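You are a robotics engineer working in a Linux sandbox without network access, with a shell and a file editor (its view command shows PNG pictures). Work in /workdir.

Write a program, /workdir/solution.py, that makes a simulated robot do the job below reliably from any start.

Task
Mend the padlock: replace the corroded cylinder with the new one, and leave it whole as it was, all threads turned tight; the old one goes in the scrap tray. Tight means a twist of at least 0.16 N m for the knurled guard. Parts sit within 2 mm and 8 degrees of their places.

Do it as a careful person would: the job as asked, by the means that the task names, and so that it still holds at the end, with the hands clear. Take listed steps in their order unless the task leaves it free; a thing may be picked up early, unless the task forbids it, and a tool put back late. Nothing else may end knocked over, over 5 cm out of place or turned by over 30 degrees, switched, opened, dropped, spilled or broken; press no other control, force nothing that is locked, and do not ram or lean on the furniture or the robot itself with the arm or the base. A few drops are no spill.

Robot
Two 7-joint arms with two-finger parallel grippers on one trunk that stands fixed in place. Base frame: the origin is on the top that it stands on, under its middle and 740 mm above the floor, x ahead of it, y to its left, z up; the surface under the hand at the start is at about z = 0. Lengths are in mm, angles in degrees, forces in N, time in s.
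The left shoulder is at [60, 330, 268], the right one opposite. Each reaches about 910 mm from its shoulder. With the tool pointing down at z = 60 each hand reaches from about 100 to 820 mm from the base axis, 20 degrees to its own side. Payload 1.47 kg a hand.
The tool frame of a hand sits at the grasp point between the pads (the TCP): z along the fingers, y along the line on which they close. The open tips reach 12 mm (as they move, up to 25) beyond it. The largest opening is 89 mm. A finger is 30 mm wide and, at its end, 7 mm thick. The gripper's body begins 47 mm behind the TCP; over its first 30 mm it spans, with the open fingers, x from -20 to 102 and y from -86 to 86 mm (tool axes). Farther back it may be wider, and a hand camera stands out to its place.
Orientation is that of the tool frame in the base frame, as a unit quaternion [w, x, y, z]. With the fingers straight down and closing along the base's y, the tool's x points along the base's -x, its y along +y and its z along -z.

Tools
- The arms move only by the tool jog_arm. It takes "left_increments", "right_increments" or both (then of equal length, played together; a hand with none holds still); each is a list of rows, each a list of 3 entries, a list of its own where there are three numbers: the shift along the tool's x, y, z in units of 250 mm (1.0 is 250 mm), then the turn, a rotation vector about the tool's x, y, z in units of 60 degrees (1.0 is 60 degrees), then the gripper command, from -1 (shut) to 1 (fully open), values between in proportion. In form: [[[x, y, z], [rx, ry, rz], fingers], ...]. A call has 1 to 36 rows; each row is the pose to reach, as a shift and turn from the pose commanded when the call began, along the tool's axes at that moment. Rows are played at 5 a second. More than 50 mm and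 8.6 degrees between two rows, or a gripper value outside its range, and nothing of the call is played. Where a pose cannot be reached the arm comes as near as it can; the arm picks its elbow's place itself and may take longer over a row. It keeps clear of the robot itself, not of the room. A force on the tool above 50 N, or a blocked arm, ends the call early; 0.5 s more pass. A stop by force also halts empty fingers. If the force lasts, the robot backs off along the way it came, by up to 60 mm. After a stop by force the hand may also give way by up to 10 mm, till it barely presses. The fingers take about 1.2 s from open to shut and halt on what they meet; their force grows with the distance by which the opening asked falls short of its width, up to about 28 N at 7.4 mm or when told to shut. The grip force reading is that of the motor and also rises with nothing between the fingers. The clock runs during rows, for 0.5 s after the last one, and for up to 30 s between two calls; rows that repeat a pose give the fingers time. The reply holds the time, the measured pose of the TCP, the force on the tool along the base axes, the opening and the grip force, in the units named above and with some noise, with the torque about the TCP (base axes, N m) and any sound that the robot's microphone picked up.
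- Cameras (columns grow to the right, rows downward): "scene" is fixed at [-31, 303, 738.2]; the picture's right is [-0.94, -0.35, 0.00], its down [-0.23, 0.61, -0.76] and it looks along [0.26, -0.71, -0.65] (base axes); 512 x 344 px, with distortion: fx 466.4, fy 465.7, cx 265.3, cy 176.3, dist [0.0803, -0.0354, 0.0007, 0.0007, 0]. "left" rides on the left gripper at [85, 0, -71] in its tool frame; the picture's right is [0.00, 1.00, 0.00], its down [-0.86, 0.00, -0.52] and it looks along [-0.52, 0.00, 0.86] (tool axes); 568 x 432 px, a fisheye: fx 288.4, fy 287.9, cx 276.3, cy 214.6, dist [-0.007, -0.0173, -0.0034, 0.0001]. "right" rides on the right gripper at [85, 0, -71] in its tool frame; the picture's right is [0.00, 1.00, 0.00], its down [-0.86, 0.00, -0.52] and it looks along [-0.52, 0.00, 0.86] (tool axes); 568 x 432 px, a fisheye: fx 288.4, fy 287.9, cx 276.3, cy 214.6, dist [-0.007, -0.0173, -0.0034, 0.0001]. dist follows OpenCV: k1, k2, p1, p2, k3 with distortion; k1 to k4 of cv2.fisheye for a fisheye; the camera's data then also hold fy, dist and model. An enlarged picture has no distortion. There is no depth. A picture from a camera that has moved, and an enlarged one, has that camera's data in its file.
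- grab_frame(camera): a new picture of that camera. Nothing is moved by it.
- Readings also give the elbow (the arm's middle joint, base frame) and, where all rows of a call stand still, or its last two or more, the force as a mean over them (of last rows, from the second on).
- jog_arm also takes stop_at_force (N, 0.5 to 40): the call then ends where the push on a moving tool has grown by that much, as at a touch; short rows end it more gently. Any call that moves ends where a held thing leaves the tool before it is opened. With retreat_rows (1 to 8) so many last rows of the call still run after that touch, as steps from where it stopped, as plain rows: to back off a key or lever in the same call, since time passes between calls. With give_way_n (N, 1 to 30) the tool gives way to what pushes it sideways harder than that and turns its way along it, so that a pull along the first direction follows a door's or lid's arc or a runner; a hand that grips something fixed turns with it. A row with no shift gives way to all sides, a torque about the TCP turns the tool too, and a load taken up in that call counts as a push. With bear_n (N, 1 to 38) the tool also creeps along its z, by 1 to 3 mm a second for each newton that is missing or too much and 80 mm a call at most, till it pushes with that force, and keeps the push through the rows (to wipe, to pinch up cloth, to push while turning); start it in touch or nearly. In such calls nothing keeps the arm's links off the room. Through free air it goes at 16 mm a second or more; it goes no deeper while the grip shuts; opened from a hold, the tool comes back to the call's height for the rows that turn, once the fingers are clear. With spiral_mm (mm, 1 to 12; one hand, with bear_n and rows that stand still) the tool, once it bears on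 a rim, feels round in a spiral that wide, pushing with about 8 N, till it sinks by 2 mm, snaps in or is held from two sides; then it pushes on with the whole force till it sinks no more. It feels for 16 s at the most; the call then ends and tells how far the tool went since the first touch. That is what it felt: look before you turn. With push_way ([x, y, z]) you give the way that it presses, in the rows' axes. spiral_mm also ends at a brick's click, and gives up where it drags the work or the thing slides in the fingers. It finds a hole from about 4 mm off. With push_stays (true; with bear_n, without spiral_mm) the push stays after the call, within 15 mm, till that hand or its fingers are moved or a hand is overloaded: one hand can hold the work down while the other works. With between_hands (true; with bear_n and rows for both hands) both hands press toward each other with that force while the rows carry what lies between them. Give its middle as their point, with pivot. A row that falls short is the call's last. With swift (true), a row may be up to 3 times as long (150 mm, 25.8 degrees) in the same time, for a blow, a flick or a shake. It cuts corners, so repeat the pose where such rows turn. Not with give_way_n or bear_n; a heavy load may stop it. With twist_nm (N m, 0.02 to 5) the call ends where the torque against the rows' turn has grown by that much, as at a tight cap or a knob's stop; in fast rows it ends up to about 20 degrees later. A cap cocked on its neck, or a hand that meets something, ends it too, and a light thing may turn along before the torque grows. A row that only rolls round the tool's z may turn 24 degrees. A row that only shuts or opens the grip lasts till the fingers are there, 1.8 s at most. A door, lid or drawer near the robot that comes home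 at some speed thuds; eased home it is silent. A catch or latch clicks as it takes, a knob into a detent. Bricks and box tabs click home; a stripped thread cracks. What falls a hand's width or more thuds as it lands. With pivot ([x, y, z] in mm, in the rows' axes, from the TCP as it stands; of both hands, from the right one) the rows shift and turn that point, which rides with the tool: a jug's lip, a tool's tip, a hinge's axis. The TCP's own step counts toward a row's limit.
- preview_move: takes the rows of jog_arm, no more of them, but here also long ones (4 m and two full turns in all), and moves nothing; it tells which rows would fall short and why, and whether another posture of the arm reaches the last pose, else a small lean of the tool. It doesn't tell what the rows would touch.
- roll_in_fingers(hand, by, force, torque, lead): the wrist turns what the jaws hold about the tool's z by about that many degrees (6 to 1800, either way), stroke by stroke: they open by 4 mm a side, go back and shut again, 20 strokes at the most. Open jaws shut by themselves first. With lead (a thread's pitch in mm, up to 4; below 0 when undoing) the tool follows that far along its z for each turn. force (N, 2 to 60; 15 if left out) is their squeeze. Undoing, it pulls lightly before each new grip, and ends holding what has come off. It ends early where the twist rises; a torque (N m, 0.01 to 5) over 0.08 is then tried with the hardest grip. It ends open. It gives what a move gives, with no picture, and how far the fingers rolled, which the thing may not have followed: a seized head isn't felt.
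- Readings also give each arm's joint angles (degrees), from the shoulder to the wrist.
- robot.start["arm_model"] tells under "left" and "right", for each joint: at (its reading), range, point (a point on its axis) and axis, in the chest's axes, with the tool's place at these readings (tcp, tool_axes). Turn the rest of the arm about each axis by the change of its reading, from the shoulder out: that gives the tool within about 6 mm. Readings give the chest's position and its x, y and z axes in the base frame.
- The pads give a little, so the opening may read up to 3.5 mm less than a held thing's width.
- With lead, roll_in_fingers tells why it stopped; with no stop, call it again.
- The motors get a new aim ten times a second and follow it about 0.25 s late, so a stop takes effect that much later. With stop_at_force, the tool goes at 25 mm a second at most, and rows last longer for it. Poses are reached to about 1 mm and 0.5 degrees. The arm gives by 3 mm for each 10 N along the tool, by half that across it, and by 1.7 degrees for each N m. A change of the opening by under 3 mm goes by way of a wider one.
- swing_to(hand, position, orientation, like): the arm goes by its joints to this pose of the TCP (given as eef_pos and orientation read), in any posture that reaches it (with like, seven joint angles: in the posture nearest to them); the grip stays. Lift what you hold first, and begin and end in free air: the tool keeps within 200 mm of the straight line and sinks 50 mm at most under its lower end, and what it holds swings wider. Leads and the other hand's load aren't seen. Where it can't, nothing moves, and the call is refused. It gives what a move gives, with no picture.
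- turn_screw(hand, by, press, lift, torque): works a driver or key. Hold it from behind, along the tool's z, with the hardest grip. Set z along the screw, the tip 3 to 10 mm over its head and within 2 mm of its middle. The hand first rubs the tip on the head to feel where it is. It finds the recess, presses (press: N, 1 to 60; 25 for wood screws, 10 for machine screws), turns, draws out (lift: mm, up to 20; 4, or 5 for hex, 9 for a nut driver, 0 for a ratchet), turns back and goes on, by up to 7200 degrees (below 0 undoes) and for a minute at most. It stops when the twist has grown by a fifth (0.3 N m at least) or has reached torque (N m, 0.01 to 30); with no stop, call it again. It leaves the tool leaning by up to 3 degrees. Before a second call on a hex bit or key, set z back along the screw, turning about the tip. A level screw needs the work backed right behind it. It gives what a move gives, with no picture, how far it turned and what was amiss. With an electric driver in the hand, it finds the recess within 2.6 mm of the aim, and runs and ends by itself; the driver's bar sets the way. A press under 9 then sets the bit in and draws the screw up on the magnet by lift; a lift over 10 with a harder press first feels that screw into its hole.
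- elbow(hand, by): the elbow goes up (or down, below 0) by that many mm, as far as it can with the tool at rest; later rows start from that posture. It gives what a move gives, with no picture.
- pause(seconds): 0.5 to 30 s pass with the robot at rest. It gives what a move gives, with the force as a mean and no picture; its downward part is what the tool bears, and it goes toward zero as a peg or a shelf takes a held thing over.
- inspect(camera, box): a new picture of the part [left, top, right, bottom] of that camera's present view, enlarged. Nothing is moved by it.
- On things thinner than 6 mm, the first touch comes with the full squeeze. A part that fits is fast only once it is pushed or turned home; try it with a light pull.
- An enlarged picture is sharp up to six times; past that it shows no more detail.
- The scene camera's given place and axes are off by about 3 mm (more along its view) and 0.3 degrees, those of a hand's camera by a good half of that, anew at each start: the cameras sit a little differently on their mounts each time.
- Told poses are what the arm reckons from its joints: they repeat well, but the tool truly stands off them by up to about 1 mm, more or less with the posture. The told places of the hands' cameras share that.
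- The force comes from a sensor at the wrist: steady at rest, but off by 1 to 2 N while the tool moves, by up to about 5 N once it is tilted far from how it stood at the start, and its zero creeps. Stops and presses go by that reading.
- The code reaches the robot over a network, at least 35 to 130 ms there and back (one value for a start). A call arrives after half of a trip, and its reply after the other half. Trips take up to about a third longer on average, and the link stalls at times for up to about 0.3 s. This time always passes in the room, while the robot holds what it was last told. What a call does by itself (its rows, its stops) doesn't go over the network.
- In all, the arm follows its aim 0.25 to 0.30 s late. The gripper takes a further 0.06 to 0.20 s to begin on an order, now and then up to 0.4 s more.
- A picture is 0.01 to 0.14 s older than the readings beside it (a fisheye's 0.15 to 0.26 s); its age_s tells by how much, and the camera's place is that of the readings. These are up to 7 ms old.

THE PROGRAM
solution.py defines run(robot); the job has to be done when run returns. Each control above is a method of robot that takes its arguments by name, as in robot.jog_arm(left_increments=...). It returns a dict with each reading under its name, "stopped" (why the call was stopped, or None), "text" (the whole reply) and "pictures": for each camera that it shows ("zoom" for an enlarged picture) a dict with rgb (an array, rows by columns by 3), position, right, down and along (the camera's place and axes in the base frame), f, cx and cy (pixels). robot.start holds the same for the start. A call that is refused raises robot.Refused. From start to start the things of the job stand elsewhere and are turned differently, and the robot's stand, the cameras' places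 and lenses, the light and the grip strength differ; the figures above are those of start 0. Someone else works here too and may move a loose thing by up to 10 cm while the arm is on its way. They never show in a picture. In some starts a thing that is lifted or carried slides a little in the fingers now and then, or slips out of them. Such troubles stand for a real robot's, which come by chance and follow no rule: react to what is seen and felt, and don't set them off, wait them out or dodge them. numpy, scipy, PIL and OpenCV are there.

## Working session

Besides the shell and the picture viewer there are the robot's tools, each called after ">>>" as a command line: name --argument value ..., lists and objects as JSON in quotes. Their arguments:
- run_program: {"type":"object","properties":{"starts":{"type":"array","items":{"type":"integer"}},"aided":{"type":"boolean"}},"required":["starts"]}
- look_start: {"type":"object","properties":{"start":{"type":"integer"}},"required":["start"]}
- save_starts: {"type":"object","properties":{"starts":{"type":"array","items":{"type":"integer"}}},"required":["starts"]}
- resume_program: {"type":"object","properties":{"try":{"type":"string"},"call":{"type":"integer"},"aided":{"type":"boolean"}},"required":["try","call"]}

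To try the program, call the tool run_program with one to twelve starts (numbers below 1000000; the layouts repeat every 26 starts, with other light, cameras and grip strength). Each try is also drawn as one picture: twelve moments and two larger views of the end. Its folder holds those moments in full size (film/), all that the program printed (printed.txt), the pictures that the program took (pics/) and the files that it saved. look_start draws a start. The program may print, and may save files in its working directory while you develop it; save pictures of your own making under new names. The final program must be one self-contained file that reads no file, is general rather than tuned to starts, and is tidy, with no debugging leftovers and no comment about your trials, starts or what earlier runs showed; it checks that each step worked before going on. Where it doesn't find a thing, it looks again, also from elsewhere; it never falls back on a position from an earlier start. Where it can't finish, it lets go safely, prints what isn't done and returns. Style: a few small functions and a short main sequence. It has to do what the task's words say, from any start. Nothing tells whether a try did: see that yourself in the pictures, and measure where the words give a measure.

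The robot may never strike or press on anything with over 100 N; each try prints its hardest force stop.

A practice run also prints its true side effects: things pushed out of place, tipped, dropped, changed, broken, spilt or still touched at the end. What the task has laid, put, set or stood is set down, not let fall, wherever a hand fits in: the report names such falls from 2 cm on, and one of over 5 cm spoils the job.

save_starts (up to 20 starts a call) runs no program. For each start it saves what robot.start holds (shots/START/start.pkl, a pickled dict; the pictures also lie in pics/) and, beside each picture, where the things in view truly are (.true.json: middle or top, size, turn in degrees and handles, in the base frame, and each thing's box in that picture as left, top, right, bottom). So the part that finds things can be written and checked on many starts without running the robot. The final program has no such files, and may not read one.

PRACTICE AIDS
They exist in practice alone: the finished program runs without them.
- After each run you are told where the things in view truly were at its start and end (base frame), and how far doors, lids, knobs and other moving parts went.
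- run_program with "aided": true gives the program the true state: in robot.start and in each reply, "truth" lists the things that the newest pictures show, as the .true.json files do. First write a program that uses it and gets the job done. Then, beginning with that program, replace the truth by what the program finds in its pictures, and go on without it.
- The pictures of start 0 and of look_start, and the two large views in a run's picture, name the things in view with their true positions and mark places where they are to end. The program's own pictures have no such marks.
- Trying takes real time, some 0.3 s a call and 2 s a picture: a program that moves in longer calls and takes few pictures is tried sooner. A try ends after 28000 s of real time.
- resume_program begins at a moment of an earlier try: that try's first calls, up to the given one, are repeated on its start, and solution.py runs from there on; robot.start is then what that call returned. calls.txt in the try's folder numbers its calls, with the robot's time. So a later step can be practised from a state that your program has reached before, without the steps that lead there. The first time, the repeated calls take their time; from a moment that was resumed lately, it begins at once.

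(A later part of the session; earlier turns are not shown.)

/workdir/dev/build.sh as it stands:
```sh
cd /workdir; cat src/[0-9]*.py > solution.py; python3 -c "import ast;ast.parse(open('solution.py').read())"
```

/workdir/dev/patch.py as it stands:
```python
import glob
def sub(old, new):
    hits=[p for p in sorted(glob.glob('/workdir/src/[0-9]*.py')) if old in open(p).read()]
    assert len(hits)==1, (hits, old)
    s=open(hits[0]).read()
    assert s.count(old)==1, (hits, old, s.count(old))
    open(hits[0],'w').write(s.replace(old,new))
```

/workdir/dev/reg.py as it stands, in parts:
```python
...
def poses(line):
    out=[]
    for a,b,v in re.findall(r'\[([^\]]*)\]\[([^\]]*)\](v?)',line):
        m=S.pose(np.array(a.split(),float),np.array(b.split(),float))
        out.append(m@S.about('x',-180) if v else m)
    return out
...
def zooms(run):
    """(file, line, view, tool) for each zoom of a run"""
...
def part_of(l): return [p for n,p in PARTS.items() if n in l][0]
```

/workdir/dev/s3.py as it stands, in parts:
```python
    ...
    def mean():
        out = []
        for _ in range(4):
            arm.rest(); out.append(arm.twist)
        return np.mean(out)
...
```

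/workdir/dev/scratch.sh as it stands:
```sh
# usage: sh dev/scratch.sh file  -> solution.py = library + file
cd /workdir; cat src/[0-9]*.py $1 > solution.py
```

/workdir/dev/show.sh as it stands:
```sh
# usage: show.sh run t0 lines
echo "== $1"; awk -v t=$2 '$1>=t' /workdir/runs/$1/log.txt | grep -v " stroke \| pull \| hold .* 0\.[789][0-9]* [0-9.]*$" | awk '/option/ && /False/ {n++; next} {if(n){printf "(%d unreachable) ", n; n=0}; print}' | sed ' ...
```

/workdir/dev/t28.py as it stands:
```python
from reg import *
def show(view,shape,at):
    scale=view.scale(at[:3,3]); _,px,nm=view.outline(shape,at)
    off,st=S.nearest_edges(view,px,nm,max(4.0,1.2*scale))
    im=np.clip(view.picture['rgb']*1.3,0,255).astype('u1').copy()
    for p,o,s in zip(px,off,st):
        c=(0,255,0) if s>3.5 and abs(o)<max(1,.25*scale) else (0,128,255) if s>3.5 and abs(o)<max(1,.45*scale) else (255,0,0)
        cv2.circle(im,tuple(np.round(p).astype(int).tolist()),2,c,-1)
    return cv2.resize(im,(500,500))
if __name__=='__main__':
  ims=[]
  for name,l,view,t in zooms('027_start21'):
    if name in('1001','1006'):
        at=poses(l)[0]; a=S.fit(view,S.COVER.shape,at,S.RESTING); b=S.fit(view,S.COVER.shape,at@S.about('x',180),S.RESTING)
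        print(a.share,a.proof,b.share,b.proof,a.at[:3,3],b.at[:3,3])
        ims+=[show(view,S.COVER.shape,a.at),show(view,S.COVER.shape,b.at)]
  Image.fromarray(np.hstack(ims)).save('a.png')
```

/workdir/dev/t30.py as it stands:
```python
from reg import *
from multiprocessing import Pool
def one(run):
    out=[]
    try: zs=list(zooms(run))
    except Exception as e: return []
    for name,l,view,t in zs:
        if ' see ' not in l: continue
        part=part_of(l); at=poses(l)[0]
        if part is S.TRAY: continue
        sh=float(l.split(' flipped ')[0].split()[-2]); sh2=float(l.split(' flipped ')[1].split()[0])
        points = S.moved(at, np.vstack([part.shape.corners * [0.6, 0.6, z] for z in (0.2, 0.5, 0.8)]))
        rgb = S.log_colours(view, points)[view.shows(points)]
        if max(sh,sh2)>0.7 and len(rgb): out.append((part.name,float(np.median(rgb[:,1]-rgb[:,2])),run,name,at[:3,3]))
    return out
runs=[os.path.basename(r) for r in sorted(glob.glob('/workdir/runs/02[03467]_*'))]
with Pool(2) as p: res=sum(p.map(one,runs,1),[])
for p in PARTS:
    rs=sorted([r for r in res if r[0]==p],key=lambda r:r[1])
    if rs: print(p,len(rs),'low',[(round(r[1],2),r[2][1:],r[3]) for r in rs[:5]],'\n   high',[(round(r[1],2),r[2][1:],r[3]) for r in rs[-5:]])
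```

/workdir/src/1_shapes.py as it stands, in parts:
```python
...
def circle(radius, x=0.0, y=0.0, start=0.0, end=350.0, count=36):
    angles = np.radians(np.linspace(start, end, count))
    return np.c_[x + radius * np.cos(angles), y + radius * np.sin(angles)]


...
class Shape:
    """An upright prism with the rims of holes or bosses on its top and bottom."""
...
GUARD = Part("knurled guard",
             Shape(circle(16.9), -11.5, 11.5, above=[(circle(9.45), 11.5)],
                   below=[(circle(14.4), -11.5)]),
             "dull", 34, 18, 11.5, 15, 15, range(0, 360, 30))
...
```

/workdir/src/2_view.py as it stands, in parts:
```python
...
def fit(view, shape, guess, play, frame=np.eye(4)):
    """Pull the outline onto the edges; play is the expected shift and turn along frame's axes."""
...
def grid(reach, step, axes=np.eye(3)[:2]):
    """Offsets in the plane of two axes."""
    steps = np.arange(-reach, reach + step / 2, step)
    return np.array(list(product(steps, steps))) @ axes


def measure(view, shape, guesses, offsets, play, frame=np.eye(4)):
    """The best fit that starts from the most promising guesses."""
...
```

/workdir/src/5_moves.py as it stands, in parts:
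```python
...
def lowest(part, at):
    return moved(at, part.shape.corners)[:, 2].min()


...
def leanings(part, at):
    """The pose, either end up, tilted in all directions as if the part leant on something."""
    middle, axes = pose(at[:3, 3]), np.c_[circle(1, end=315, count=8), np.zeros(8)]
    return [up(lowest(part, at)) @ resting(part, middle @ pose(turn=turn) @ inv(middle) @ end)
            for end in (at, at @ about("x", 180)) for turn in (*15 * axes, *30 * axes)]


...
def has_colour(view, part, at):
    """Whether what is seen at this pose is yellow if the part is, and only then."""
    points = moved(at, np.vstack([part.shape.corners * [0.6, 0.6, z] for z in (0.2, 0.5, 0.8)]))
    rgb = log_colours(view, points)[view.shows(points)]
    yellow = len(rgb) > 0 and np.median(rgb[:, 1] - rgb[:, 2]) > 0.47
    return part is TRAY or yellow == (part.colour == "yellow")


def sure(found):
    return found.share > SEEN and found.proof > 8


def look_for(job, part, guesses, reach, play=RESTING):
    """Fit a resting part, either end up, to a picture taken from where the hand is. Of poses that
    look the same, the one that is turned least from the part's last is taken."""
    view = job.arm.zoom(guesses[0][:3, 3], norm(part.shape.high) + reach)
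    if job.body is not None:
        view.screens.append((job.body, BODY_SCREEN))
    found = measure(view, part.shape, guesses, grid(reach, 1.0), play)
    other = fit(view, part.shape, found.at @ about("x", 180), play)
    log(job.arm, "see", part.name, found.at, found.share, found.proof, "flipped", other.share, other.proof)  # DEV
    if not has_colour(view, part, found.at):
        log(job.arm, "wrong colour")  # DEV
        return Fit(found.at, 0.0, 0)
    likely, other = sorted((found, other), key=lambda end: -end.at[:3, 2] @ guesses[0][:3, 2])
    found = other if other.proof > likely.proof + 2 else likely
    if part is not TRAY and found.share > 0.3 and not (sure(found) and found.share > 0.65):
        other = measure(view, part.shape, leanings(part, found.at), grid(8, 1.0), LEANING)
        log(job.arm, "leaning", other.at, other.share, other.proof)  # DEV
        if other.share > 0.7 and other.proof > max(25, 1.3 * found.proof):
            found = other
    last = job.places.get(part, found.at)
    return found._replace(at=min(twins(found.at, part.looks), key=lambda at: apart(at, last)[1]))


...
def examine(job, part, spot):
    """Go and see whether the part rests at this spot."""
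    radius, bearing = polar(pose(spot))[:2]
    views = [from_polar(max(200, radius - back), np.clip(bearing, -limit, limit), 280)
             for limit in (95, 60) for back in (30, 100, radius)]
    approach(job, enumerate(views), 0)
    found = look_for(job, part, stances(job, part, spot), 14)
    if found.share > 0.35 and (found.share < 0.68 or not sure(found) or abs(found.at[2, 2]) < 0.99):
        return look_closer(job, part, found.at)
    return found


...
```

```bash
cd /workdir/dev && cat >> t30.py <<'EOF'
v=np.array([r[1] for r in res if 'cyl' in r[0]]); print(np.histogram(v,bins=np.arange(0,1,0.05))[0])
print([(r[0][:3],round(r[1],2),r[2][1:],r[3]) for r in res if 'cyl' in r[0] and 0.36<r[1]<0.58])
EOF
python3 t30.py | tail -2
cat > t31.py <<'EOF'
# leaning fits on recorded sightings that were not sure
from reg import *
from multiprocessing import Pool
def one(run):
    out=[]
    for name,l,view,t in zooms(run):
        if ' see ' not in l: continue
        part=part_of(l); at=poses(l)[0]
        if part is S.TRAY: continue
        sh=float(l.split(' flipped ')[0].split()[-2])
        if not 0.3<sh<0.7 or not S.has_colour(view,part,at): continue
        f=S.measure(view,part.shape,S.leanings(part,at),S.grid(8,1.0),S.LEANING)
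        if f.share>0.6 and f.proof>12: out.append(f'{run} {name} {part.name[:9]} {at[:3,3]} {sh} -> {f.at[:3,3]} {f.at[:3,2].round(2).tolist()} {f.share:.2f} {f.proof:.0f}')
        else: out.append(None)
    return out
runs=[os.path.basename(r) for r in sorted(glob.glob('/workdir/runs/02[47]_*'))]
with Pool(2) as p: res=sum(p.map(one,runs,1),[])
print(len(res)); seen=set()
for r in res:
    if r:
        key=(r.split()[0],tuple((np.array(re.findall(r'\[([^\]]*)\]',r)[0].split(),float)/12).round()))
        if key not in seen: print(r)
        seen.add(key)
EOF
time python3 t31.py
```

```text
[  1   0   1   7  48  87  14   0   0   0   3  10  46 156 113  36  26   4   0]
[('new', 0.52, '20_start10', '292'), ('new', 0.57, '20_start24', '361'), ('new', 0.52, '26_start47', '268'), ('new', 0.53, '26_start47', '310'), ('new', 0.57, '26_start58', '263'), ('new', 0.55, '26_start58', '348')]
457
024_start13 387 new cylin [ 356.7 -311.2    6.5] 0.65 -> [ 356.6 -311.     6.7] [-0.23, 0.97, -0.0] 0.98 65
024_start13 420 new cylin [ 341.9 -275.9    6.4] 0.66 -> [ 341.9 -275.7    6.8] [-0.25, 0.97, -0.0] 0.98 66
024_start13 453 new cylin [ 350.2 -308.5    6.4] 0.65 -> [ 350.1 -308.     7.1] [-0.15, 0.99, -0.0] 0.97 64
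024_start13 481 new cylin [ 325.4 -286.2    9.7] 0.65 -> [ 325.8 -286.8   11.3] [0.49, 0.86, -0.11] 0.93 41
024_start13 529 new cylin [ 302.4 -395.6    8.2] 0.66 -> [ 299.9 -396.7    5.2] [-0.5, 0.87, -0.01] 0.94 49
024_start13 807 knurled g [ 323.1 -420.9   11.1] 0.65 -> [ 320.3 -420.     5. ] [0.17, -0.01, 0.99] 0.94 54
024_start13 922 knurled g [ 299.6 -372.9   11. ] 0.69 -> [ 297.2 -371.3    4.7] [0.14, -0.08, 0.99] 0.98 58
024_start19 419 new cylin [ 172.3 -126.8    6.4] 0.65 -> [ 172.5 -126.2    6.5] [-0.89, -0.46, -0.01] 0.95 59
024_start19 463 new cylin [ 108.5 -107.9    6.3] 0.65 -> [ 107.9 -107.7    6.1] [-0.84, -0.54, -0.01] 0.98 61
024_start19 506 new cylin [ 181.1 -130.9    9.9] 0.58 -> [ 180.5 -130.4    6. ] [0.98, 0.2, -0.07] 0.84 22
024_start20 355 new cylin [ 220.6 -145.     6.5] 0.65 -> [ 220.6 -144.3    6.4] [-0.71, -0.71, -0.01] 0.97 64
024_start20 397 new cylin [ 303.6 -250.8    9.8] 0.54 -> [ 299.3 -251.5    8.3] [0.31, -0.95, 0.02] 0.99 44
024_start20 777 weather c [104.4  20.4  19.9] 0.68 -> [103.2  23.2  23.5] [0.81, 0.58, 0.01] 0.96 133
024_start32 349 new cylin [ 264.7 -374.7    6.3] 0.65 -> [ 264.3 -376.     6.3] [-0.9, -0.43, -0.01] 0.98 60
024_start32 589 knurled g [ 107.  -559.    20.8] 0.4 -> [ 100.1 -558.1   22.7] [-0.36, -0.93, 0.07] 0.76 15
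024_start32 647 knurled g [255.    6.1  11.4] 0.37 -> [254.1   2.8   1.6] [-0.19, 0.19, 0.96] 0.62 19
024_start32 713 knurled g [ 142.8 -553.2   16.7] 0.48 -> [ 144.3 -545.6   17.2] [0.92, -0.37, -0.12] 0.79 16
024_start32 996 knurled g [252.2   4.3  11.3] 0.38 -> [254.    2.2   1.3] [-0.18, 0.21, 0.96] 0.64 25
024_start32 1115 knurled g [ -6.6 -37.7  16.9] 0.64 -> [-10.  -39.1  20.4] [-0.0, -1.0, -0.01] 0.83 20
027_start11 223 knurled g [ 242.8 -265.3   11.5] 0.45 -> [ 242.1 -265.9   18.5] [-0.29, -0.08, -0.95] 0.92 50
027_start13 317 corroded  [ 136.8 -201.8    8.4] 0.64 -> [ 135.9 -202.7    5.4] [-0.52, -0.85, 0.03] 0.94 49
027_start13 544 corroded  [ 114.5 -204.8    9.8] 0.39 -> [ 110.2 -202.9   11.5] [-0.42, -0.89, 0.16] 0.67 12
027_start13 552 corroded  [ -18.7 -334.6    7.5] 0.63 -> [ -19.3 -333.8    7.5] [0.99, -0.12, -0.04] 0.66 17
027_start13 629 corroded  [ 110.5 -204.     7.4] 0.54 -> [ 110.3 -204.6    5.2] [-0.31, -0.95, 0.1] 0.92 49
027_start20 226 knurled g [  -8.8 -337.5   16.8] 0.59 -> [  -8.6 -335.7   17.6] [-0.99, 0.12, 0.0] 0.62 13
027_start20 386 knurled g [255.2  57.3  11.4] 0.38 -> [255.3  55.1   1.9] [-0.2, 0.2, 0.96] 0.68 26
027_start21 304 corroded  [ 153.  -451.6   10.5] 0.46 -> [ 153.3 -450.3   11. ] [-0.83, 0.56, 0.01] 0.96 55
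027_start21 404 new cylin [ 269.7 -405.9   10.1] 0.59 -> [ 269.4 -406.1   14.2] [0.35, -0.92, -0.17] 0.63 24
027_start21 625 new cylin [ 107.7 -107.7    6.5] 0.66 -> [ 107.6 -108.3    6.5] [-0.84, -0.55, 0.0] 0.99 63
027_start21 1989 weather c [ 204.6 -155.4   17.1] 0.6 -> [ 201.8 -154.3   20.7] [-0.14, 0.11, -0.98] 0.64 97
027_start25 257 knurled g [ 272.3 -564.    16.8] 0.37 -> [ 271.1 -567.2   25.8] [0.98, -0.13, -0.15] 0.78 13
027_start25 271 knurled g [252.7   5.6  11.3] 0.34 -> [255.4   4.5   2.5] [-0.2, 0.2, 0.96] 0.66 24
027_start25 328 knurled g [ 273.1 -555.    16.8] 0.45 -> [ 273.1 -553.4   27.3] [-0.98, 0.12, 0.15] 0.78 21
027_start25 693 knurled g [ 274.4 -542.8   16.7] 0.35 -> [ 274.7 -538.8   28.1] [-0.98, 0.12, 0.16] 0.74 13
027_start32 444 new cylin [ 292.5 -352.9    9.4] 0.55 -> [ 290.5 -353.3    7.9] [-0.66, 0.75, -0.03] 0.62 28
027_start32 567 new cylin [ 282.3 -328.5    7.7] 0.65 -> [ 283.1 -330.5    5.3] [-0.97, 0.2, -0.17] 0.70 25
027_start32 791 knurled g [251.9   4.5  11.3] 0.36 -> [254.3   2.6   2.1] [-0.19, 0.19, 0.96] 0.65 28
027_start4 100 weather c [ 296.9 -245.7   20.1] 0.54 -> [ 295.3 -243.6   26.1] [-0.99, -0.05, 0.15] 0.72 34
027_start4 239 knurled g [ 275.8 -413.6   11.3] 0.67 -> [ 273.3 -412.4    4.4] [0.14, -0.11, 0.98] 0.99 61
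027_start8 448 new cylin [ 298.8 -501.7    6.5] 0.65 -> [ 298.4 -501.4    6.5] [-0.64, -0.77, 0.0] 0.98 65
027_start8 597 knurled g [ 283.9 -363.9   11.1] 0.64 -> [ 281.2 -361.4    5.4] [0.14, -0.15, 0.98] 0.77 41
real	0m52.098s
user	1m40.338s
sys	0m2.235s
```

```bash
cd /workdir/dev && cat > t32.py <<'EOF'
from reg import *
from t28 import show
data=[]
for run in [os.path.basename(r) for r in sorted(glob.glob('/workdir/runs/02[36]_*'))]:
    for name,l,view,t in zooms(run):
        if 'knurled guard' in l and (' see ' in l or ' hold ' in l):
            at=poses(l)[0]
            if ' hold ' in l: data.append(('hold',view,t@at,t))
            elif at[2,2]>0.9 and float(l.split(' flipped ')[0].split()[-2])>0.55:
                if at[2,3]>90: at[2,3]=111.5; k='seat'
                else: at[2,3]=11.5; k='far' if view.eye[2]>300 else 'near'
                data.append((k,view,at,t))
for R,r in [(16.9,9.45),(16.75,9.45),(16.6,9.45),(16.75,9.2),(16.6,9.2),(16.6,9.0),(16.9,9.2)]:
    sh=S.Shape(S.circle(R),-11.5,11.5,above=[(S.circle(r),11.5)],below=[(S.circle(14.4),-11.5)])
    out={}
    for k,view,at,t in data:
        f=S.fit(view,sh,at,S.HELD,t) if k=='hold' else S.fit(view,sh,at,S.RESTING)
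        out.setdefault(k,[]).append((f.share,f.proof,f.at[2,3]-at[2,3]))
    print(R,r,{k:(np.round(np.mean(v,0),2).tolist(),np.round(np.min(v,0)[:2],2).tolist()) for k,v in out.items()})
ims=[show(v,S.GUARD.shape,S.fit(v,S.GUARD.shape,at,S.RESTING).at) for kk in ('far','near','seat') for k,v,at,t in [[d for d in data if d[0]==kk][3]]]
Image.fromarray(np.hstack(ims)).save('a.png')
EOF
python3 t32.py
```

```text
16.9 9.45 {'seat': ([0.75, 38.41, 0.44], [0.61, 9.8]), 'hold': ([0.89, 79.59, 0.01], [0.79, 56.8]), 'far': ([0.73, 25.21, -0.23], [0.57, 0.0]), 'near': ([0.84, 57.27, 0.25], [0.71, 30.17])}
16.75 9.45 {'seat': ([0.74, 31.77, 0.68], [0.6, 2.27]), 'hold': ([0.9, 84.02, 0.4], [0.79, 50.97]), 'far': ([0.81, 46.26, -0.38], [0.67, 13.02]), 'near': ([0.8, 53.22, 0.41], [0.68, 26.87])}
16.6 9.45 {'seat': ([0.66, 20.33, 0.77], [0.46, 0.0]), 'hold': ([0.9, 81.94, 0.8], [0.79, 47.87]), 'far': ([0.78, 54.81, -0.19], [0.61, 0.0]), 'near': ([0.71, 42.26, 0.62], [0.54, 10.17])}
16.75 9.2 {'seat': ([0.73, 33.79, 0.76], [0.59, 10.83]), 'hold': ([0.89, 74.04, 0.57], [0.78, 51.97]), 'far': ([0.76, 28.16, -0.12], [0.65, 14.87]), 'near': ([0.82, 44.11, 0.52], [0.69, 25.17])}
16.6 9.2 {'seat': ([0.67, 20.4, 0.88], [0.51, 0.0]), 'hold': ([0.9, 81.08, 1.01], [0.79, 55.07]), 'far': ([0.75, 43.47, -0.02], [0.65, 9.21]), 'near': ([0.74, 38.3, 0.67], [0.61, 11.67])}
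16.6 9.0 {'seat': ([0.68, 18.82, 0.84], [0.54, 0.0]), 'hold': ([0.89, 56.21, 0.99], [0.76, 37.63]), 'far': ([0.76, 28.39, -0.03], [0.66, 11.21]), 'near': ([0.74, 30.39, 0.56], [0.66, 21.33])}
16.9 9.2 {'seat': ([0.75, 37.98, 0.43], [0.62, 11.4]), 'hold': ([0.88, 64.43, 0.09], [0.77, 39.2]), 'far': ([0.66, 22.34, -0.26], [0.52, 7.91]), 'near': ([0.77, 51.81, 0.36], [0.65, 27.2])}
```

View /workdir/dev/a.png

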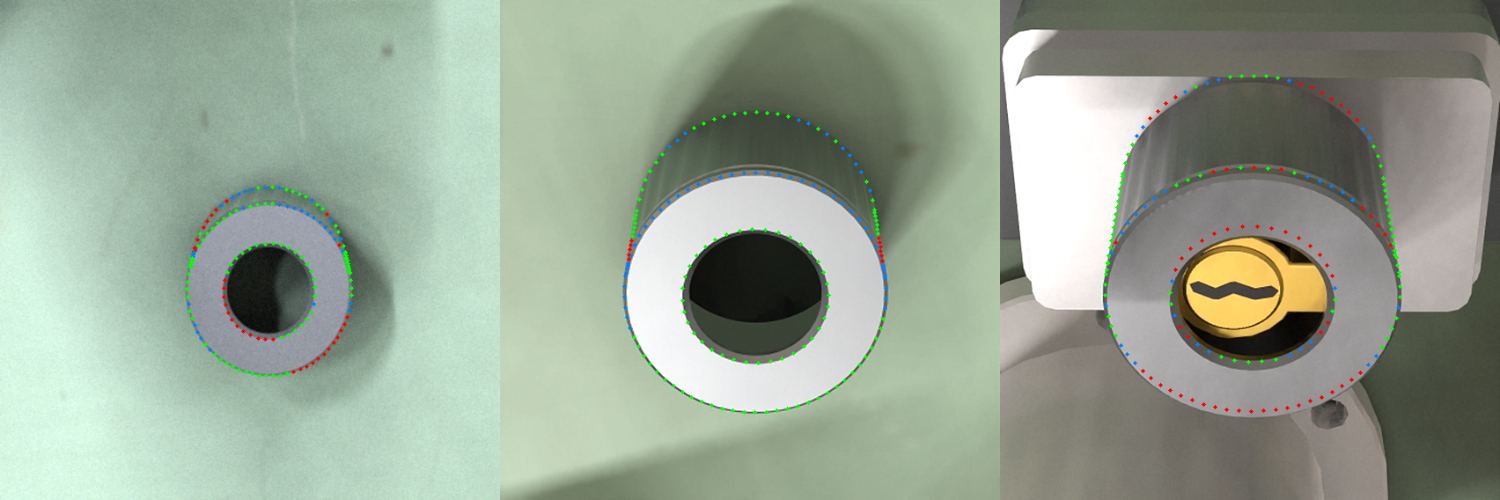

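```bash
cd /workdir/dev && cat > p4.py <<'EOF'
from patch import sub
sub("np.median(rgb[:, 1] - rgb[:, 2]) > 0.47","np.median(rgb[:, 1] - rgb[:, 2]) > 0.44")
sub("for turn in (*15 * axes, *30 * axes)]","for turn in (np.zeros(3), *15 * axes, *30 * axes)]")
sub('''        if other.share > 0.7 and other.proof > max(25, 1.3 * found.proof):
''','''        better = other.share > 0.7 and other.proof > max(25, 1.3 * found.proof)
        if better and lowest(part, other.at) > -2.5:
''')
sub('''    if found.share > 0.35 and (found.share < 0.68 or not sure(found) or abs(found.at[2, 2]) < 0.99):''',
'''    plain = sure(found) and found.share > 0.68 and abs(found.at[2, 2]) > 0.997
    if found.share > 0.35 and not plain:''')
EOF
python3 p4.py && sh build.sh && sed -i 's/re.match(r.\\d+ (camera|see|hold|body) .,l)/re.match(r"\\d+ (camera|see|hold|body) ",l)/' reg.py && cd .. && awk 'length>100 && !/# DEV/ {print FILENAME": "FNR}' src/*.py; sh dev/scratch.sh dev/s4.py; mkdir -p dev/v23; cp src/*.py dev/v23
```

```text
(no output)
```

>>> run_program --starts '[4,11,20,19,21,25,13,0]'

```text
start 4: the program ran to its end; ended at 841 s after 640 calls; force stops 0; side effects: none; picture: runs/029_start4/film.png
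truly, at the start (base frame, mm): new cylinder middle [150.0, -71.0, 17.0], turned -16.0 degrees; knurled guard middle [198.0, -260.0, 112.0], turned -90.0 degrees; weather cover middle [198.0, -260.0, 109.0], turned -90.0 degrees; corroded cylinder middle [198.0, -260.0, 103.0], turned -90.0 degrees; scrap top [310.0, -261.0, 4.0], turned 94.0 degrees; leaflet middle [503.0, -296.0, 133.0], turned -85.0 degrees; knurled nut middle [253.0, 105.0, 5.0], turned -90.0 degrees; leaflet middle [447.0, 300.0, 133.0], turned -90.0 degrees; scrap tray middle [310.0, -261.0, 15.0], turned 94.0 degrees; padlock body middle [198.0, -260.0, 58.0], turned -90.0 degrees
truly, at the end (base frame, mm): new cylinder middle [150.0, -71.0, 17.0], turned -16.0 degrees; knurled guard middle [198.0, -260.0, 112.0], turned -90.0 degrees; weather cover middle [267.0, -293.0, 20.0], turned -70.0 degrees; corroded cylinder middle [198.0, -260.0, 103.0], turned -90.0 degrees; scrap top [323.0, -252.0, 4.0], turned 103.0 degrees; padlock body middle [198.0, -260.0, 58.0], turned -90.0 degrees; scrap tray middle [323.0, -252.0, 15.0], turned 103.0 degrees; leaflet middle [503.0, -296.0, 133.0], turned -85.0 degrees; leaflet middle [447.0, 300.0, 133.0], turned -90.0 degrees; dial lock body middle [248.0, 477.0, 58.0], turned -90.0 degrees; steel collar middle [248.0, 185.0, 4.0], turned -90.0 degrees
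Trouble: TEST drop of the weather cover.
Trouble: the weather cover was not found.
Trouble: there is no pose that the arm can reach.
Trouble: there is no pose that the arm can reach.
Trouble: there is no pose that the arm can reach.
Trouble: there is no pose that the arm can reach.
Trouble: there is no pose that the arm can reach.
Trouble: there is no pose that the arm can reach.
Trouble: there is no pose that the arm can reach.
Trouble: there is no pose that the arm can reach.
Trouble: there is no pose that the arm can reach.
Trouble: there is no pose that the arm can reach.
Trouble: there is no pose that the arm can reach.
Trouble: there is no pose that the arm can reach.
Not done: take the cover off; unscrew the guard; put the corroded cylinder in the scrap tray; put the new cylinder in; screw the guard on; tighten the guard; put the cover on.

start 11: the program ran to its end; ended at 1556 s after 1071 calls; force stops 0; side effects: none; picture: runs/029_start11/film.png
truly, at the start (base frame, mm): new cylinder middle [108.0, -243.0, 17.0], turned 16.0 degrees; knurled guard middle [198.0, -260.0, 112.0], turned -90.0 degrees; weather cover middle [198.0, -260.0, 109.0], turned -90.0 degrees; corroded cylinder middle [198.0, -260.0, 103.0], turned -90.0 degrees; scrap top [254.0, -433.0, 4.0], turned -114.0 degrees; leaflet middle [468.0, -286.0, 133.0], turned -78.0 degrees; scrap tray middle [254.0, -433.0, 15.0], turned -114.0 degrees; knurled nut middle [253.0, 105.0, 5.0], turned -90.0 degrees; padlock body middle [198.0, -260.0, 58.0], turned -90.0 degrees; steel collar middle [248.0, 185.0, 4.0], turned -90.0 degrees; leaflet middle [447.0, 300.0, 133.0], turned -90.0 degrees; number dial middle [158.0, 120.0, 4.0], turned 10.0 degrees
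truly, at the end (base frame, mm): new cylinder middle [198.0, -260.0, 103.0], turned -91.0 degrees; knurled guard middle [198.0, -260.0, 112.0], turned -175.0 degrees; weather cover middle [198.0, -260.0, 109.0], turned -90.0 degrees; corroded cylinder middle [256.0, -433.0, 11.0], turned -118.0 degrees; scrap top [254.0, -433.0, 4.0], turned -114.0 degrees; padlock body middle [198.0, -260.0, 58.0], turned -91.0 degrees; leaflet middle [471.0, -286.0, 133.0], turned -78.0 degrees; scrap tray middle [254.0, -433.0, 15.0], turned -114.0 degrees; leaflet middle [447.0, 300.0, 133.0], turned -90.0 degrees; dial lock body middle [248.0, 477.0, 58.0], turned -90.0 degrees; steel collar middle [248.0, 185.0, 4.0], turned -90.0 degrees
Trouble: TEST drop of the knurled guard.
Trouble: TEST drop of the corroded cylinder.
Trouble: the new cylinder slipped out of the fingers.
Trouble: there is no clear way for the arm.
Trouble: TEST drop of the weather cover.
The padlock is mended.

start 20: the program ran to its end; ended at 1049 s after 751 calls; force stops 0; side effects: none; picture: runs/029_start20/film.png
truly, at the start (base frame, mm): new cylinder middle [145.0, -212.0, 17.0], turned -15.0 degrees; knurled guard middle [198.0, -310.0, 112.0], turned -90.0 degrees; weather cover middle [198.0, -310.0, 109.0], turned -90.0 degrees; corroded cylinder middle [198.0, -310.0, 103.0], turned -90.0 degrees; scrap top [190.0, -490.0, 4.0], turned -130.0 degrees; knurled nut middle [253.0, 55.0, 5.0], turned -90.0 degrees; steel collar middle [248.0, 135.0, 4.0], turned -90.0 degrees; number dial middle [158.0, 70.0, 4.0], turned 10.0 degrees; padlock body middle [198.0, -310.0, 58.0], turned -90.0 degrees; leaflet middle [447.0, 250.0, 133.0], turned -90.0 degrees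; scrap tray middle [190.0, -490.0, 15.0], turned -130.0 degrees
truly, at the end (base frame, mm): new cylinder middle [198.0, -310.0, 103.0], turned -90.0 degrees; knurled guard middle [198.0, -310.0, 112.0], turned -73.0 degrees; weather cover middle [198.0, -310.0, 109.0], turned -90.0 degrees; corroded cylinder middle [196.0, -497.0, 14.0], turned 46.0 degrees; scrap top [190.0, -490.0, 4.0], turned -130.0 degrees; padlock body middle [198.0, -310.0, 58.0], turned -91.0 degrees; leaflet middle [477.0, -355.0, 133.0], turned -81.0 degrees; leaflet middle [447.0, 250.0, 133.0], turned -90.0 degrees; scrap tray middle [190.0, -490.0, 15.0], turned -130.0 degrees; dial lock body middle [248.0, 427.0, 58.0], turned -90.0 degrees
Trouble: the knurled guard slipped out of the fingers.
Trouble: TEST drop of the knurled guard.
Trouble: TEST drop of the corroded cylinder.
Trouble: TEST drop of the new cylinder.
The padlock is mended.

start 19: the program ran to its end; ended at 1287 s after 895 calls; force stops 0; side effects: none; picture: runs/029_start19/film.png
truly, at the start (base frame, mm): new cylinder middle [63.0, -205.0, 17.0], turned 80.0 degrees; knurled guard middle [198.0, -260.0, 112.0], turned -90.0 degrees; weather cover middle [198.0, -260.0, 109.0], turned -90.0 degrees; corroded cylinder middle [198.0, -260.0, 103.0], turned -90.0 degrees; scrap top [192.0, -436.0, 4.0], turned -103.0 degrees; padlock body middle [198.0, -260.0, 58.0], turned -90.0 degrees; scrap tray middle [192.0, -436.0, 15.0], turned -103.0 degrees; leaflet middle [382.0, -163.0, 133.0], turned -86.0 degrees; knurled nut middle [253.0, 105.0, 5.0], turned -90.0 degrees
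truly, at the end (base frame, mm): new cylinder middle [198.0, -260.0, 103.0], turned -91.0 degrees; knurled guard middle [198.0, -260.0, 112.0], turned -98.0 degrees; weather cover middle [198.0, -260.0, 109.0], turned -91.0 degrees; corroded cylinder middle [192.0, -436.0, 21.0], turned -128.0 degrees; scrap top [192.0, -436.0, 4.0], turned -103.0 degrees; padlock body middle [198.0, -260.0, 58.0], turned -91.0 degrees; leaflet middle [382.0, -163.0, 133.0], turned -86.0 degrees; scrap tray middle [192.0, -436.0, 15.0], turned -103.0 degrees; leaflet middle [447.0, 300.0, 133.0], turned -90.0 degrees; dial lock body middle [248.0, 477.0, 58.0], turned -90.0 degrees; steel collar middle [248.0, 185.0, 4.0], turned -90.0 degrees
Trouble: TEST drop of the knurled guard.
Trouble: TEST drop of the new cylinder.
Trouble: the new cylinder slipped out of the fingers.
Trouble: the new cylinder slipped out of the fingers.
Trouble: TEST drop of the knurled guard.
The padlock is mended.

start 21: the program ran to its end; ended at 1209 s after 878 calls; force stops 0; side effects: pl old was dropped, not set down; picture: runs/029_start21/film.png
truly, at the start (base frame, mm): new cylinder middle [254.0, -408.0, 17.0], turned -113.0 degrees; knurled guard middle [198.0, -310.0, 112.0], turned -90.0 degrees; weather cover middle [198.0, -310.0, 109.0], turned -90.0 degrees; corroded cylinder middle [198.0, -310.0, 103.0], turned -90.0 degrees; scrap top [164.0, -484.0, 4.0], turned -116.0 degrees; leaflet middle [433.0, -255.0, 133.0], turned -88.0 degrees; leaflet middle [447.0, 250.0, 133.0], turned -90.0 degrees; knurled nut middle [253.0, 55.0, 5.0], turned -90.0 degrees; scrap tray middle [164.0, -484.0, 15.0], turned -116.0 degrees; steel collar middle [248.0,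 135.0, 4.0], turned -90.0 degrees
truly, at the end (base frame, mm): new cylinder middle [198.0, -310.0, 103.0], turned -92.0 degrees; knurled guard middle [198.0, -310.0, 112.0], turned -92.0 degrees; weather cover middle [198.0, -310.0, 109.0], turned -91.0 degrees; corroded cylinder middle [165.0, -427.0, 21.0], turned -71.0 degrees; scrap top [162.0, -471.0, 4.0], turned -115.0 degrees; padlock body middle [198.0, -310.0, 58.0], turned -91.0 degrees; leaflet middle [433.0, -255.0, 133.0], turned -88.0 degrees; leaflet middle [447.0, 250.0, 133.0], turned -90.0 degrees; scrap tray middle [162.0, -471.0, 15.0], turned -115.0 degrees; dial lock body middle [248.0, 427.0, 58.0], turned -90.0 degrees
Trouble: TEST drop of the corroded cylinder.
Trouble: TEST drop of the new cylinder.
Trouble: the new cylinder has tipped in the fingers.
Trouble: the new cylinder has tipped in the fingers.
Trouble: TEST drop of the weather cover.
The padlock is mended.

start 25: the program ran to its end; ended at 962 s after 705 calls; force stops 0; side effects: none; picture: runs/029_start25/film.png
truly, at the start (base frame, mm): new cylinder middle [196.0, -261.0, 17.0], turned 51.0 degrees; knurled guard middle [198.0, -360.0, 112.0], turned -90.0 degrees; weather cover middle [198.0, -360.0, 109.0], turned -90.0 degrees; corroded cylinder middle [198.0, -360.0, 103.0], turned -90.0 degrees; scrap top [222.0, -537.0, 4.0], turned -97.0 degrees; scrap tray middle [222.0, -537.0, 15.0], turned -97.0 degrees; knurled nut middle [253.0, 5.0, 5.0], turned -90.0 degrees; leaflet middle [447.0, 200.0, 133.0], turned -90.0 degrees; steel collar middle [248.0, 85.0, 4.0], turned -90.0 degrees; number dial middle [158.0, 20.0, 4.0], turned 10.0 degrees
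truly, at the end (base frame, mm): new cylinder middle [198.0, -360.0, 103.0], turned -91.0 degrees; knurled guard middle [198.0, -360.0, 112.0], turned -57.0 degrees; weather cover middle [198.0, -360.0, 109.0], turned -91.0 degrees; corroded cylinder middle [224.0, -538.0, 11.0], turned -7.0 degrees; scrap top [222.0, -537.0, 4.0], turned -97.0 degrees; padlock body middle [198.0, -360.0, 58.0], turned -91.0 degrees; leaflet middle [393.0, -328.0, 133.0], turned -91.0 degrees; leaflet middle [447.0, 200.0, 133.0], turned -90.0 degrees; scrap tray middle [222.0, -537.0, 15.0], turned -97.0 degrees; dial lock body middle [248.0, 377.0, 58.0], turned -90.0 degrees
Trouble: TEST drop of the knurled guard.
Trouble: TEST drop of the corroded cylinder.
Trouble: TEST drop of the new cylinder.
Trouble: the knurled guard is not where it was expected.
The padlock is mended.

start 13: the program ran to its end; ended at 1143 s after 784 calls; force stops 0; side effects: none; picture: runs/029_start13/film.png
truly, at the start (base frame, mm): new cylinder middle [214.0, -385.0, 17.0], turned 29.0 degrees; knurled guard middle [198.0, -260.0, 112.0], turned -90.0 degrees; weather cover middle [198.0, -260.0, 109.0], turned -90.0 degrees; corroded cylinder middle [198.0, -260.0, 103.0], turned -90.0 degrees; scrap top [105.0, -142.0, 4.0], turned -126.0 degrees; leaflet middle [471.0, -286.0, 133.0], turned -77.0 degrees; padlock body middle [198.0, -260.0, 58.0], turned -90.0 degrees; knurled nut middle [253.0, 105.0, 5.0], turned -90.0 degrees; scrap tray middle [105.0, -142.0, 15.0], turned -126.0 degrees; steel collar middle [248.0, 185.0, 4.0], turned -90.0 degrees; number dial middle [158.0, 120.0, 4.0], turned 10.0 degrees; leaflet middle [447.0, 300.0, 133.0], turned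 -90.0 degrees
truly, at the end (base frame, mm): new cylinder middle [198.0, -260.0, 103.0], turned -90.0 degrees; knurled guard middle [198.0, -260.0, 112.0], turned -111.0 degrees; weather cover middle [198.0, -260.0, 109.0], turned -91.0 degrees; corroded cylinder middle [67.0, -103.0, 11.0], turned 136.0 degrees; scrap top [64.0, -105.0, 4.0], turned -162.0 degrees; padlock body middle [198.0, -260.0, 58.0], turned -91.0 degrees; leaflet middle [471.0, -286.0, 133.0], turned -77.0 degrees; leaflet middle [447.0, 300.0, 133.0], turned -90.0 degrees; dial lock body middle [248.0, 477.0, 58.0], turned -90.0 degrees; scrap tray middle [64.0, -105.0, 15.0], turned -162.0 degrees; steel collar middle [248.0, 185.0, 4.0], turned -90.0 degrees
Trouble: TEST drop of the corroded cylinder.
Trouble: TEST drop of the new cylinder.
Trouble: the weather cover is not where it was expected.
Trouble: TEST drop of the weather cover.
The padlock is mended.

start 0: the program ran to its end; ended at 1001 s after 694 calls; force stops 0; side effects: none; picture: runs/029_start0/film.png
truly, at the start (base frame, mm): new cylinder middle [110.0, -165.0, 17.0], turned -114.0 degrees; knurled guard middle [198.0, -260.0, 112.0], turned -90.0 degrees; weather cover middle [198.0, -260.0, 109.0], turned -90.0 degrees; corroded cylinder middle [198.0, -260.0, 103.0], turned -90.0 degrees; scrap top [285.0, -407.0, 4.0], turned -94.0 degrees; scrap tray middle [285.0, -407.0, 15.0], turned -94.0 degrees; leaflet middle [467.0, -247.0, 133.0], turned -88.0 degrees; padlock body middle [198.0, -260.0, 58.0], turned -90.0 degrees; knurled nut middle [253.0, 105.0, 5.0], turned -90.0 degrees; number dial middle [158.0, 120.0, 4.0], turned 10.0 degrees
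truly, at the end (base frame, mm): new cylinder middle [198.0, -260.0, 103.0], turned -90.0 degrees; knurled guard middle [198.0, -260.0, 112.0], turned -110.0 degrees; weather cover middle [198.0, -260.0, 109.0], turned -91.0 degrees; corroded cylinder middle [285.0, -406.0, 21.0], turned -108.0 degrees; scrap top [285.0, -407.0, 4.0], turned -94.0 degrees; padlock body middle [198.0, -260.0, 58.0], turned -90.0 degrees; leaflet middle [467.0, -247.0, 133.0], turned -88.0 degrees; scrap tray middle [285.0, -407.0, 15.0], turned -94.0 degrees; leaflet middle [447.0, 300.0, 133.0], turned -90.0 degrees; dial lock body middle [248.0, 477.0, 58.0], turned -90.0 degrees; steel collar middle [248.0, 185.0, 4.0], turned -90.0 degrees
Trouble: TEST drop of the corroded cylinder.
Trouble: TEST drop of the new cylinder.
Trouble: TEST drop of the knurled guard.
The padlock is mended.
```

```bash
cd /workdir; sh dev/show.sh 029_start4 70 22; t=$(grep "DROP corr" runs/029_start21/log.txt | cut -d' ' -f1); sh dev/show.sh 029_start21 $t 20;  grep "see scrap" runs/029_start13/log.txt | cut -c1-80; grep -c elbow runs/029*/log.txt; grep -h elbow runs/029*/log.txt | awk '{print $3,$4,$5}' | sort -n | sed -n '1,4p;$p'
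```

```text
== 029_start4
70 see weather cover [197.5 -260. 109. ][0.3 -0.1 -90. ] 0.93 127.57 flipped 0.58 67.3
75 grasp weather cover [197.3 -259.9 122.1][0.1 0. 0. ]v 64.0 64.0 [0.1 -0.1 -0.1] 27.5
80 option 379 -15.92 [300.1 -419.9 30.2][0. 0.2 -20.6]v [256.4 -20.5 30.2 -0. 0.2] 181.34 True
92 DROP weather cover [249.9 -299.2 184.8][-0.1 0. -7.8]v 4 18
92 TROUBLE TEST drop of the weather cover
98 elbow -16.4 -5.8 None
104 elbow -18.3 -9.4 None
109 elbow -20.9 -9.0 None
122 elbow 17.2 8.5 None
122 option 6 0 [258.7 -307.1 280. ][-0. -0. 6.6]v [200. 6.6 280. 0. -0. ] 287.15 True
127 see weather cover [248.3 -306.4 17.1][0. -0. 94.4] 0.39 1.9 flipped 0.34 0
127 leaning [248.9 -306.4 23. ][12.7 9.7 93.1]v 0.51 40.66
127 option 10 7.35 [248.3 -306.4 147.1][-0. -0. 7.1]v [189.8 7.1 147.1 0. -0. ] 169.85 True
131 see weather cover [252.6 -307.5 20.5][66.3 73.7 73.6] 0.45 7.7 flipped 0.44 4.37
131 leaning [249.1 -306.7 23.9][78.2 81.6 67.1] 0.68 49.38
131 option 6 0 [258.1 -302.7 280. ][-0. -0. 7.9]v [200. 7.9 280. 0. -0. ] 287.15 True
136 see weather cover [252.2 -307.1 20.1][66.3 73.8 73.8] 0.43 3.9 flipped 0.45 9.16
136 leaning [248.6 -308.4 23.8][69.8 86.5 60.5] 0.97 70.22
136 option 4 7.51 [312.2 -301.4 150.2][-0. -0. 5.5]v [253.8 6.5 150.2 -1. -0. ] 219.81 True
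140 see weather cover [246.3 -308.1 17.2][0.1 0. 92.6] 0.5 9.47 flipped 0.5 10.77
140 leaning [241.6 -307.4 22.4][11.8 12.5 94.1] 0.54 26.13
146 elbow 13.1 9.3 None
== 029_start21
314 DROP corroded cylinder [167. -484.5 127.9][-0.2 0.6 -10.7]v 11 16
314 TROUBLE TEST drop of the corroded cylinder
328 elbow 21.0 9.5 None
329 option 6 0 [176. -492.9 280. ][-0. 0. -54.5]v [200. -54.5 280. 0. -0. ] 287.15 True
335 elbow -19.2 -11.4 None
336 see scrap tray [161.6 -470.2 15.3][0. -0.1 64.8] 0.93 243.52 flipped 0.34 0
348 elbow 17.1 6.2 None
349 option 6 0 [42.6 -130.8 280. ][-0. -0. 95.]v [200. 95. 280. 0. -0.] 287.15 True
354 elbow 19.4 9.7 None
355 see corroded cylinder [-18.1 -333.2 10. ][1.5 90. -1.5] 0.6 10.13 flipped 0.6 9.8
355 leaning [-18.2 -334.1 9.7][-10.2 89.7 -11.7] 0.72 15.77
355 option 4 9.73 [-78. -331.2 140. ][-0. -0. 178.1]v [138.1 -179.5 140. -2.4 -0. ] 134.17 True
368 see corroded cylinder [-20.4 -327.1 10.3][67.9 70.2 -67.9] 0.3 0 flipped 0.26 0
368 leaning [-20.7 -323.9 10.4][-69.4 68.1 78. ] 0.27 0.71
368 option 6 0 [423.5 -507.3 280. ][-0. 0. -26.]v [404.5 -26. 280. 0. -0. ] 418.31 True
380 see corroded cylinder [438.7 -515.4 17. ][-0. 0. -21.4] 0.01 0 flipped 0.01 0
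380 option 6 0 [217.8 -199.3 280. ][-0. -0. 39.6]v [204.9 39.6 280. 0. -0. ] 289.32 True
388 elbow 22.3 8.6 None
389 see corroded cylinder [236.9 -180.4 6.6][-74.3 51.8 -19.4] 0.38 0 flipped 0.31 0
389 leaning [236.7 -180.6 9.1][-68.4 63.1 -7.4] 0.42 0
55 see scrap tray [ 106.  -141.9   15.1][-0.   0.  54.2] 0.85 250.4 flipped 0.16
300 see scrap tray [ 106.1 -141.9   15.1][-0.   0.  54.3] 0.84 244.9 flipped 0.2
351 see scrap tray [  64.6 -105.    15.1][-0.  -0.  17.6] 0.88 279.4 flipped 0.6
433 see scrap tray [  63.4 -105.3   15.5][-0.   0.  17.5] 0.92 231.9 flipped 0.2
444 see scrap tray [  63.6 -105.4   15.2][-0.  -0.  17.6] 0.94 249.3 flipped 0.5
runs/029_start0/log.txt:32
runs/029_start11/log.txt:55
runs/029_start13/log.txt:45
runs/029_start19/log.txt:52
runs/029_start20/log.txt:37
runs/029_start21/log.txt:44
runs/029_start25/log.txt:35
runs/029_start4/log.txt:52
-31.9 -10.8 None
-29.6 -0.8 None
-29.5 -3.7 None
-29.5 -4.6 None
33.2 7.9 None
```

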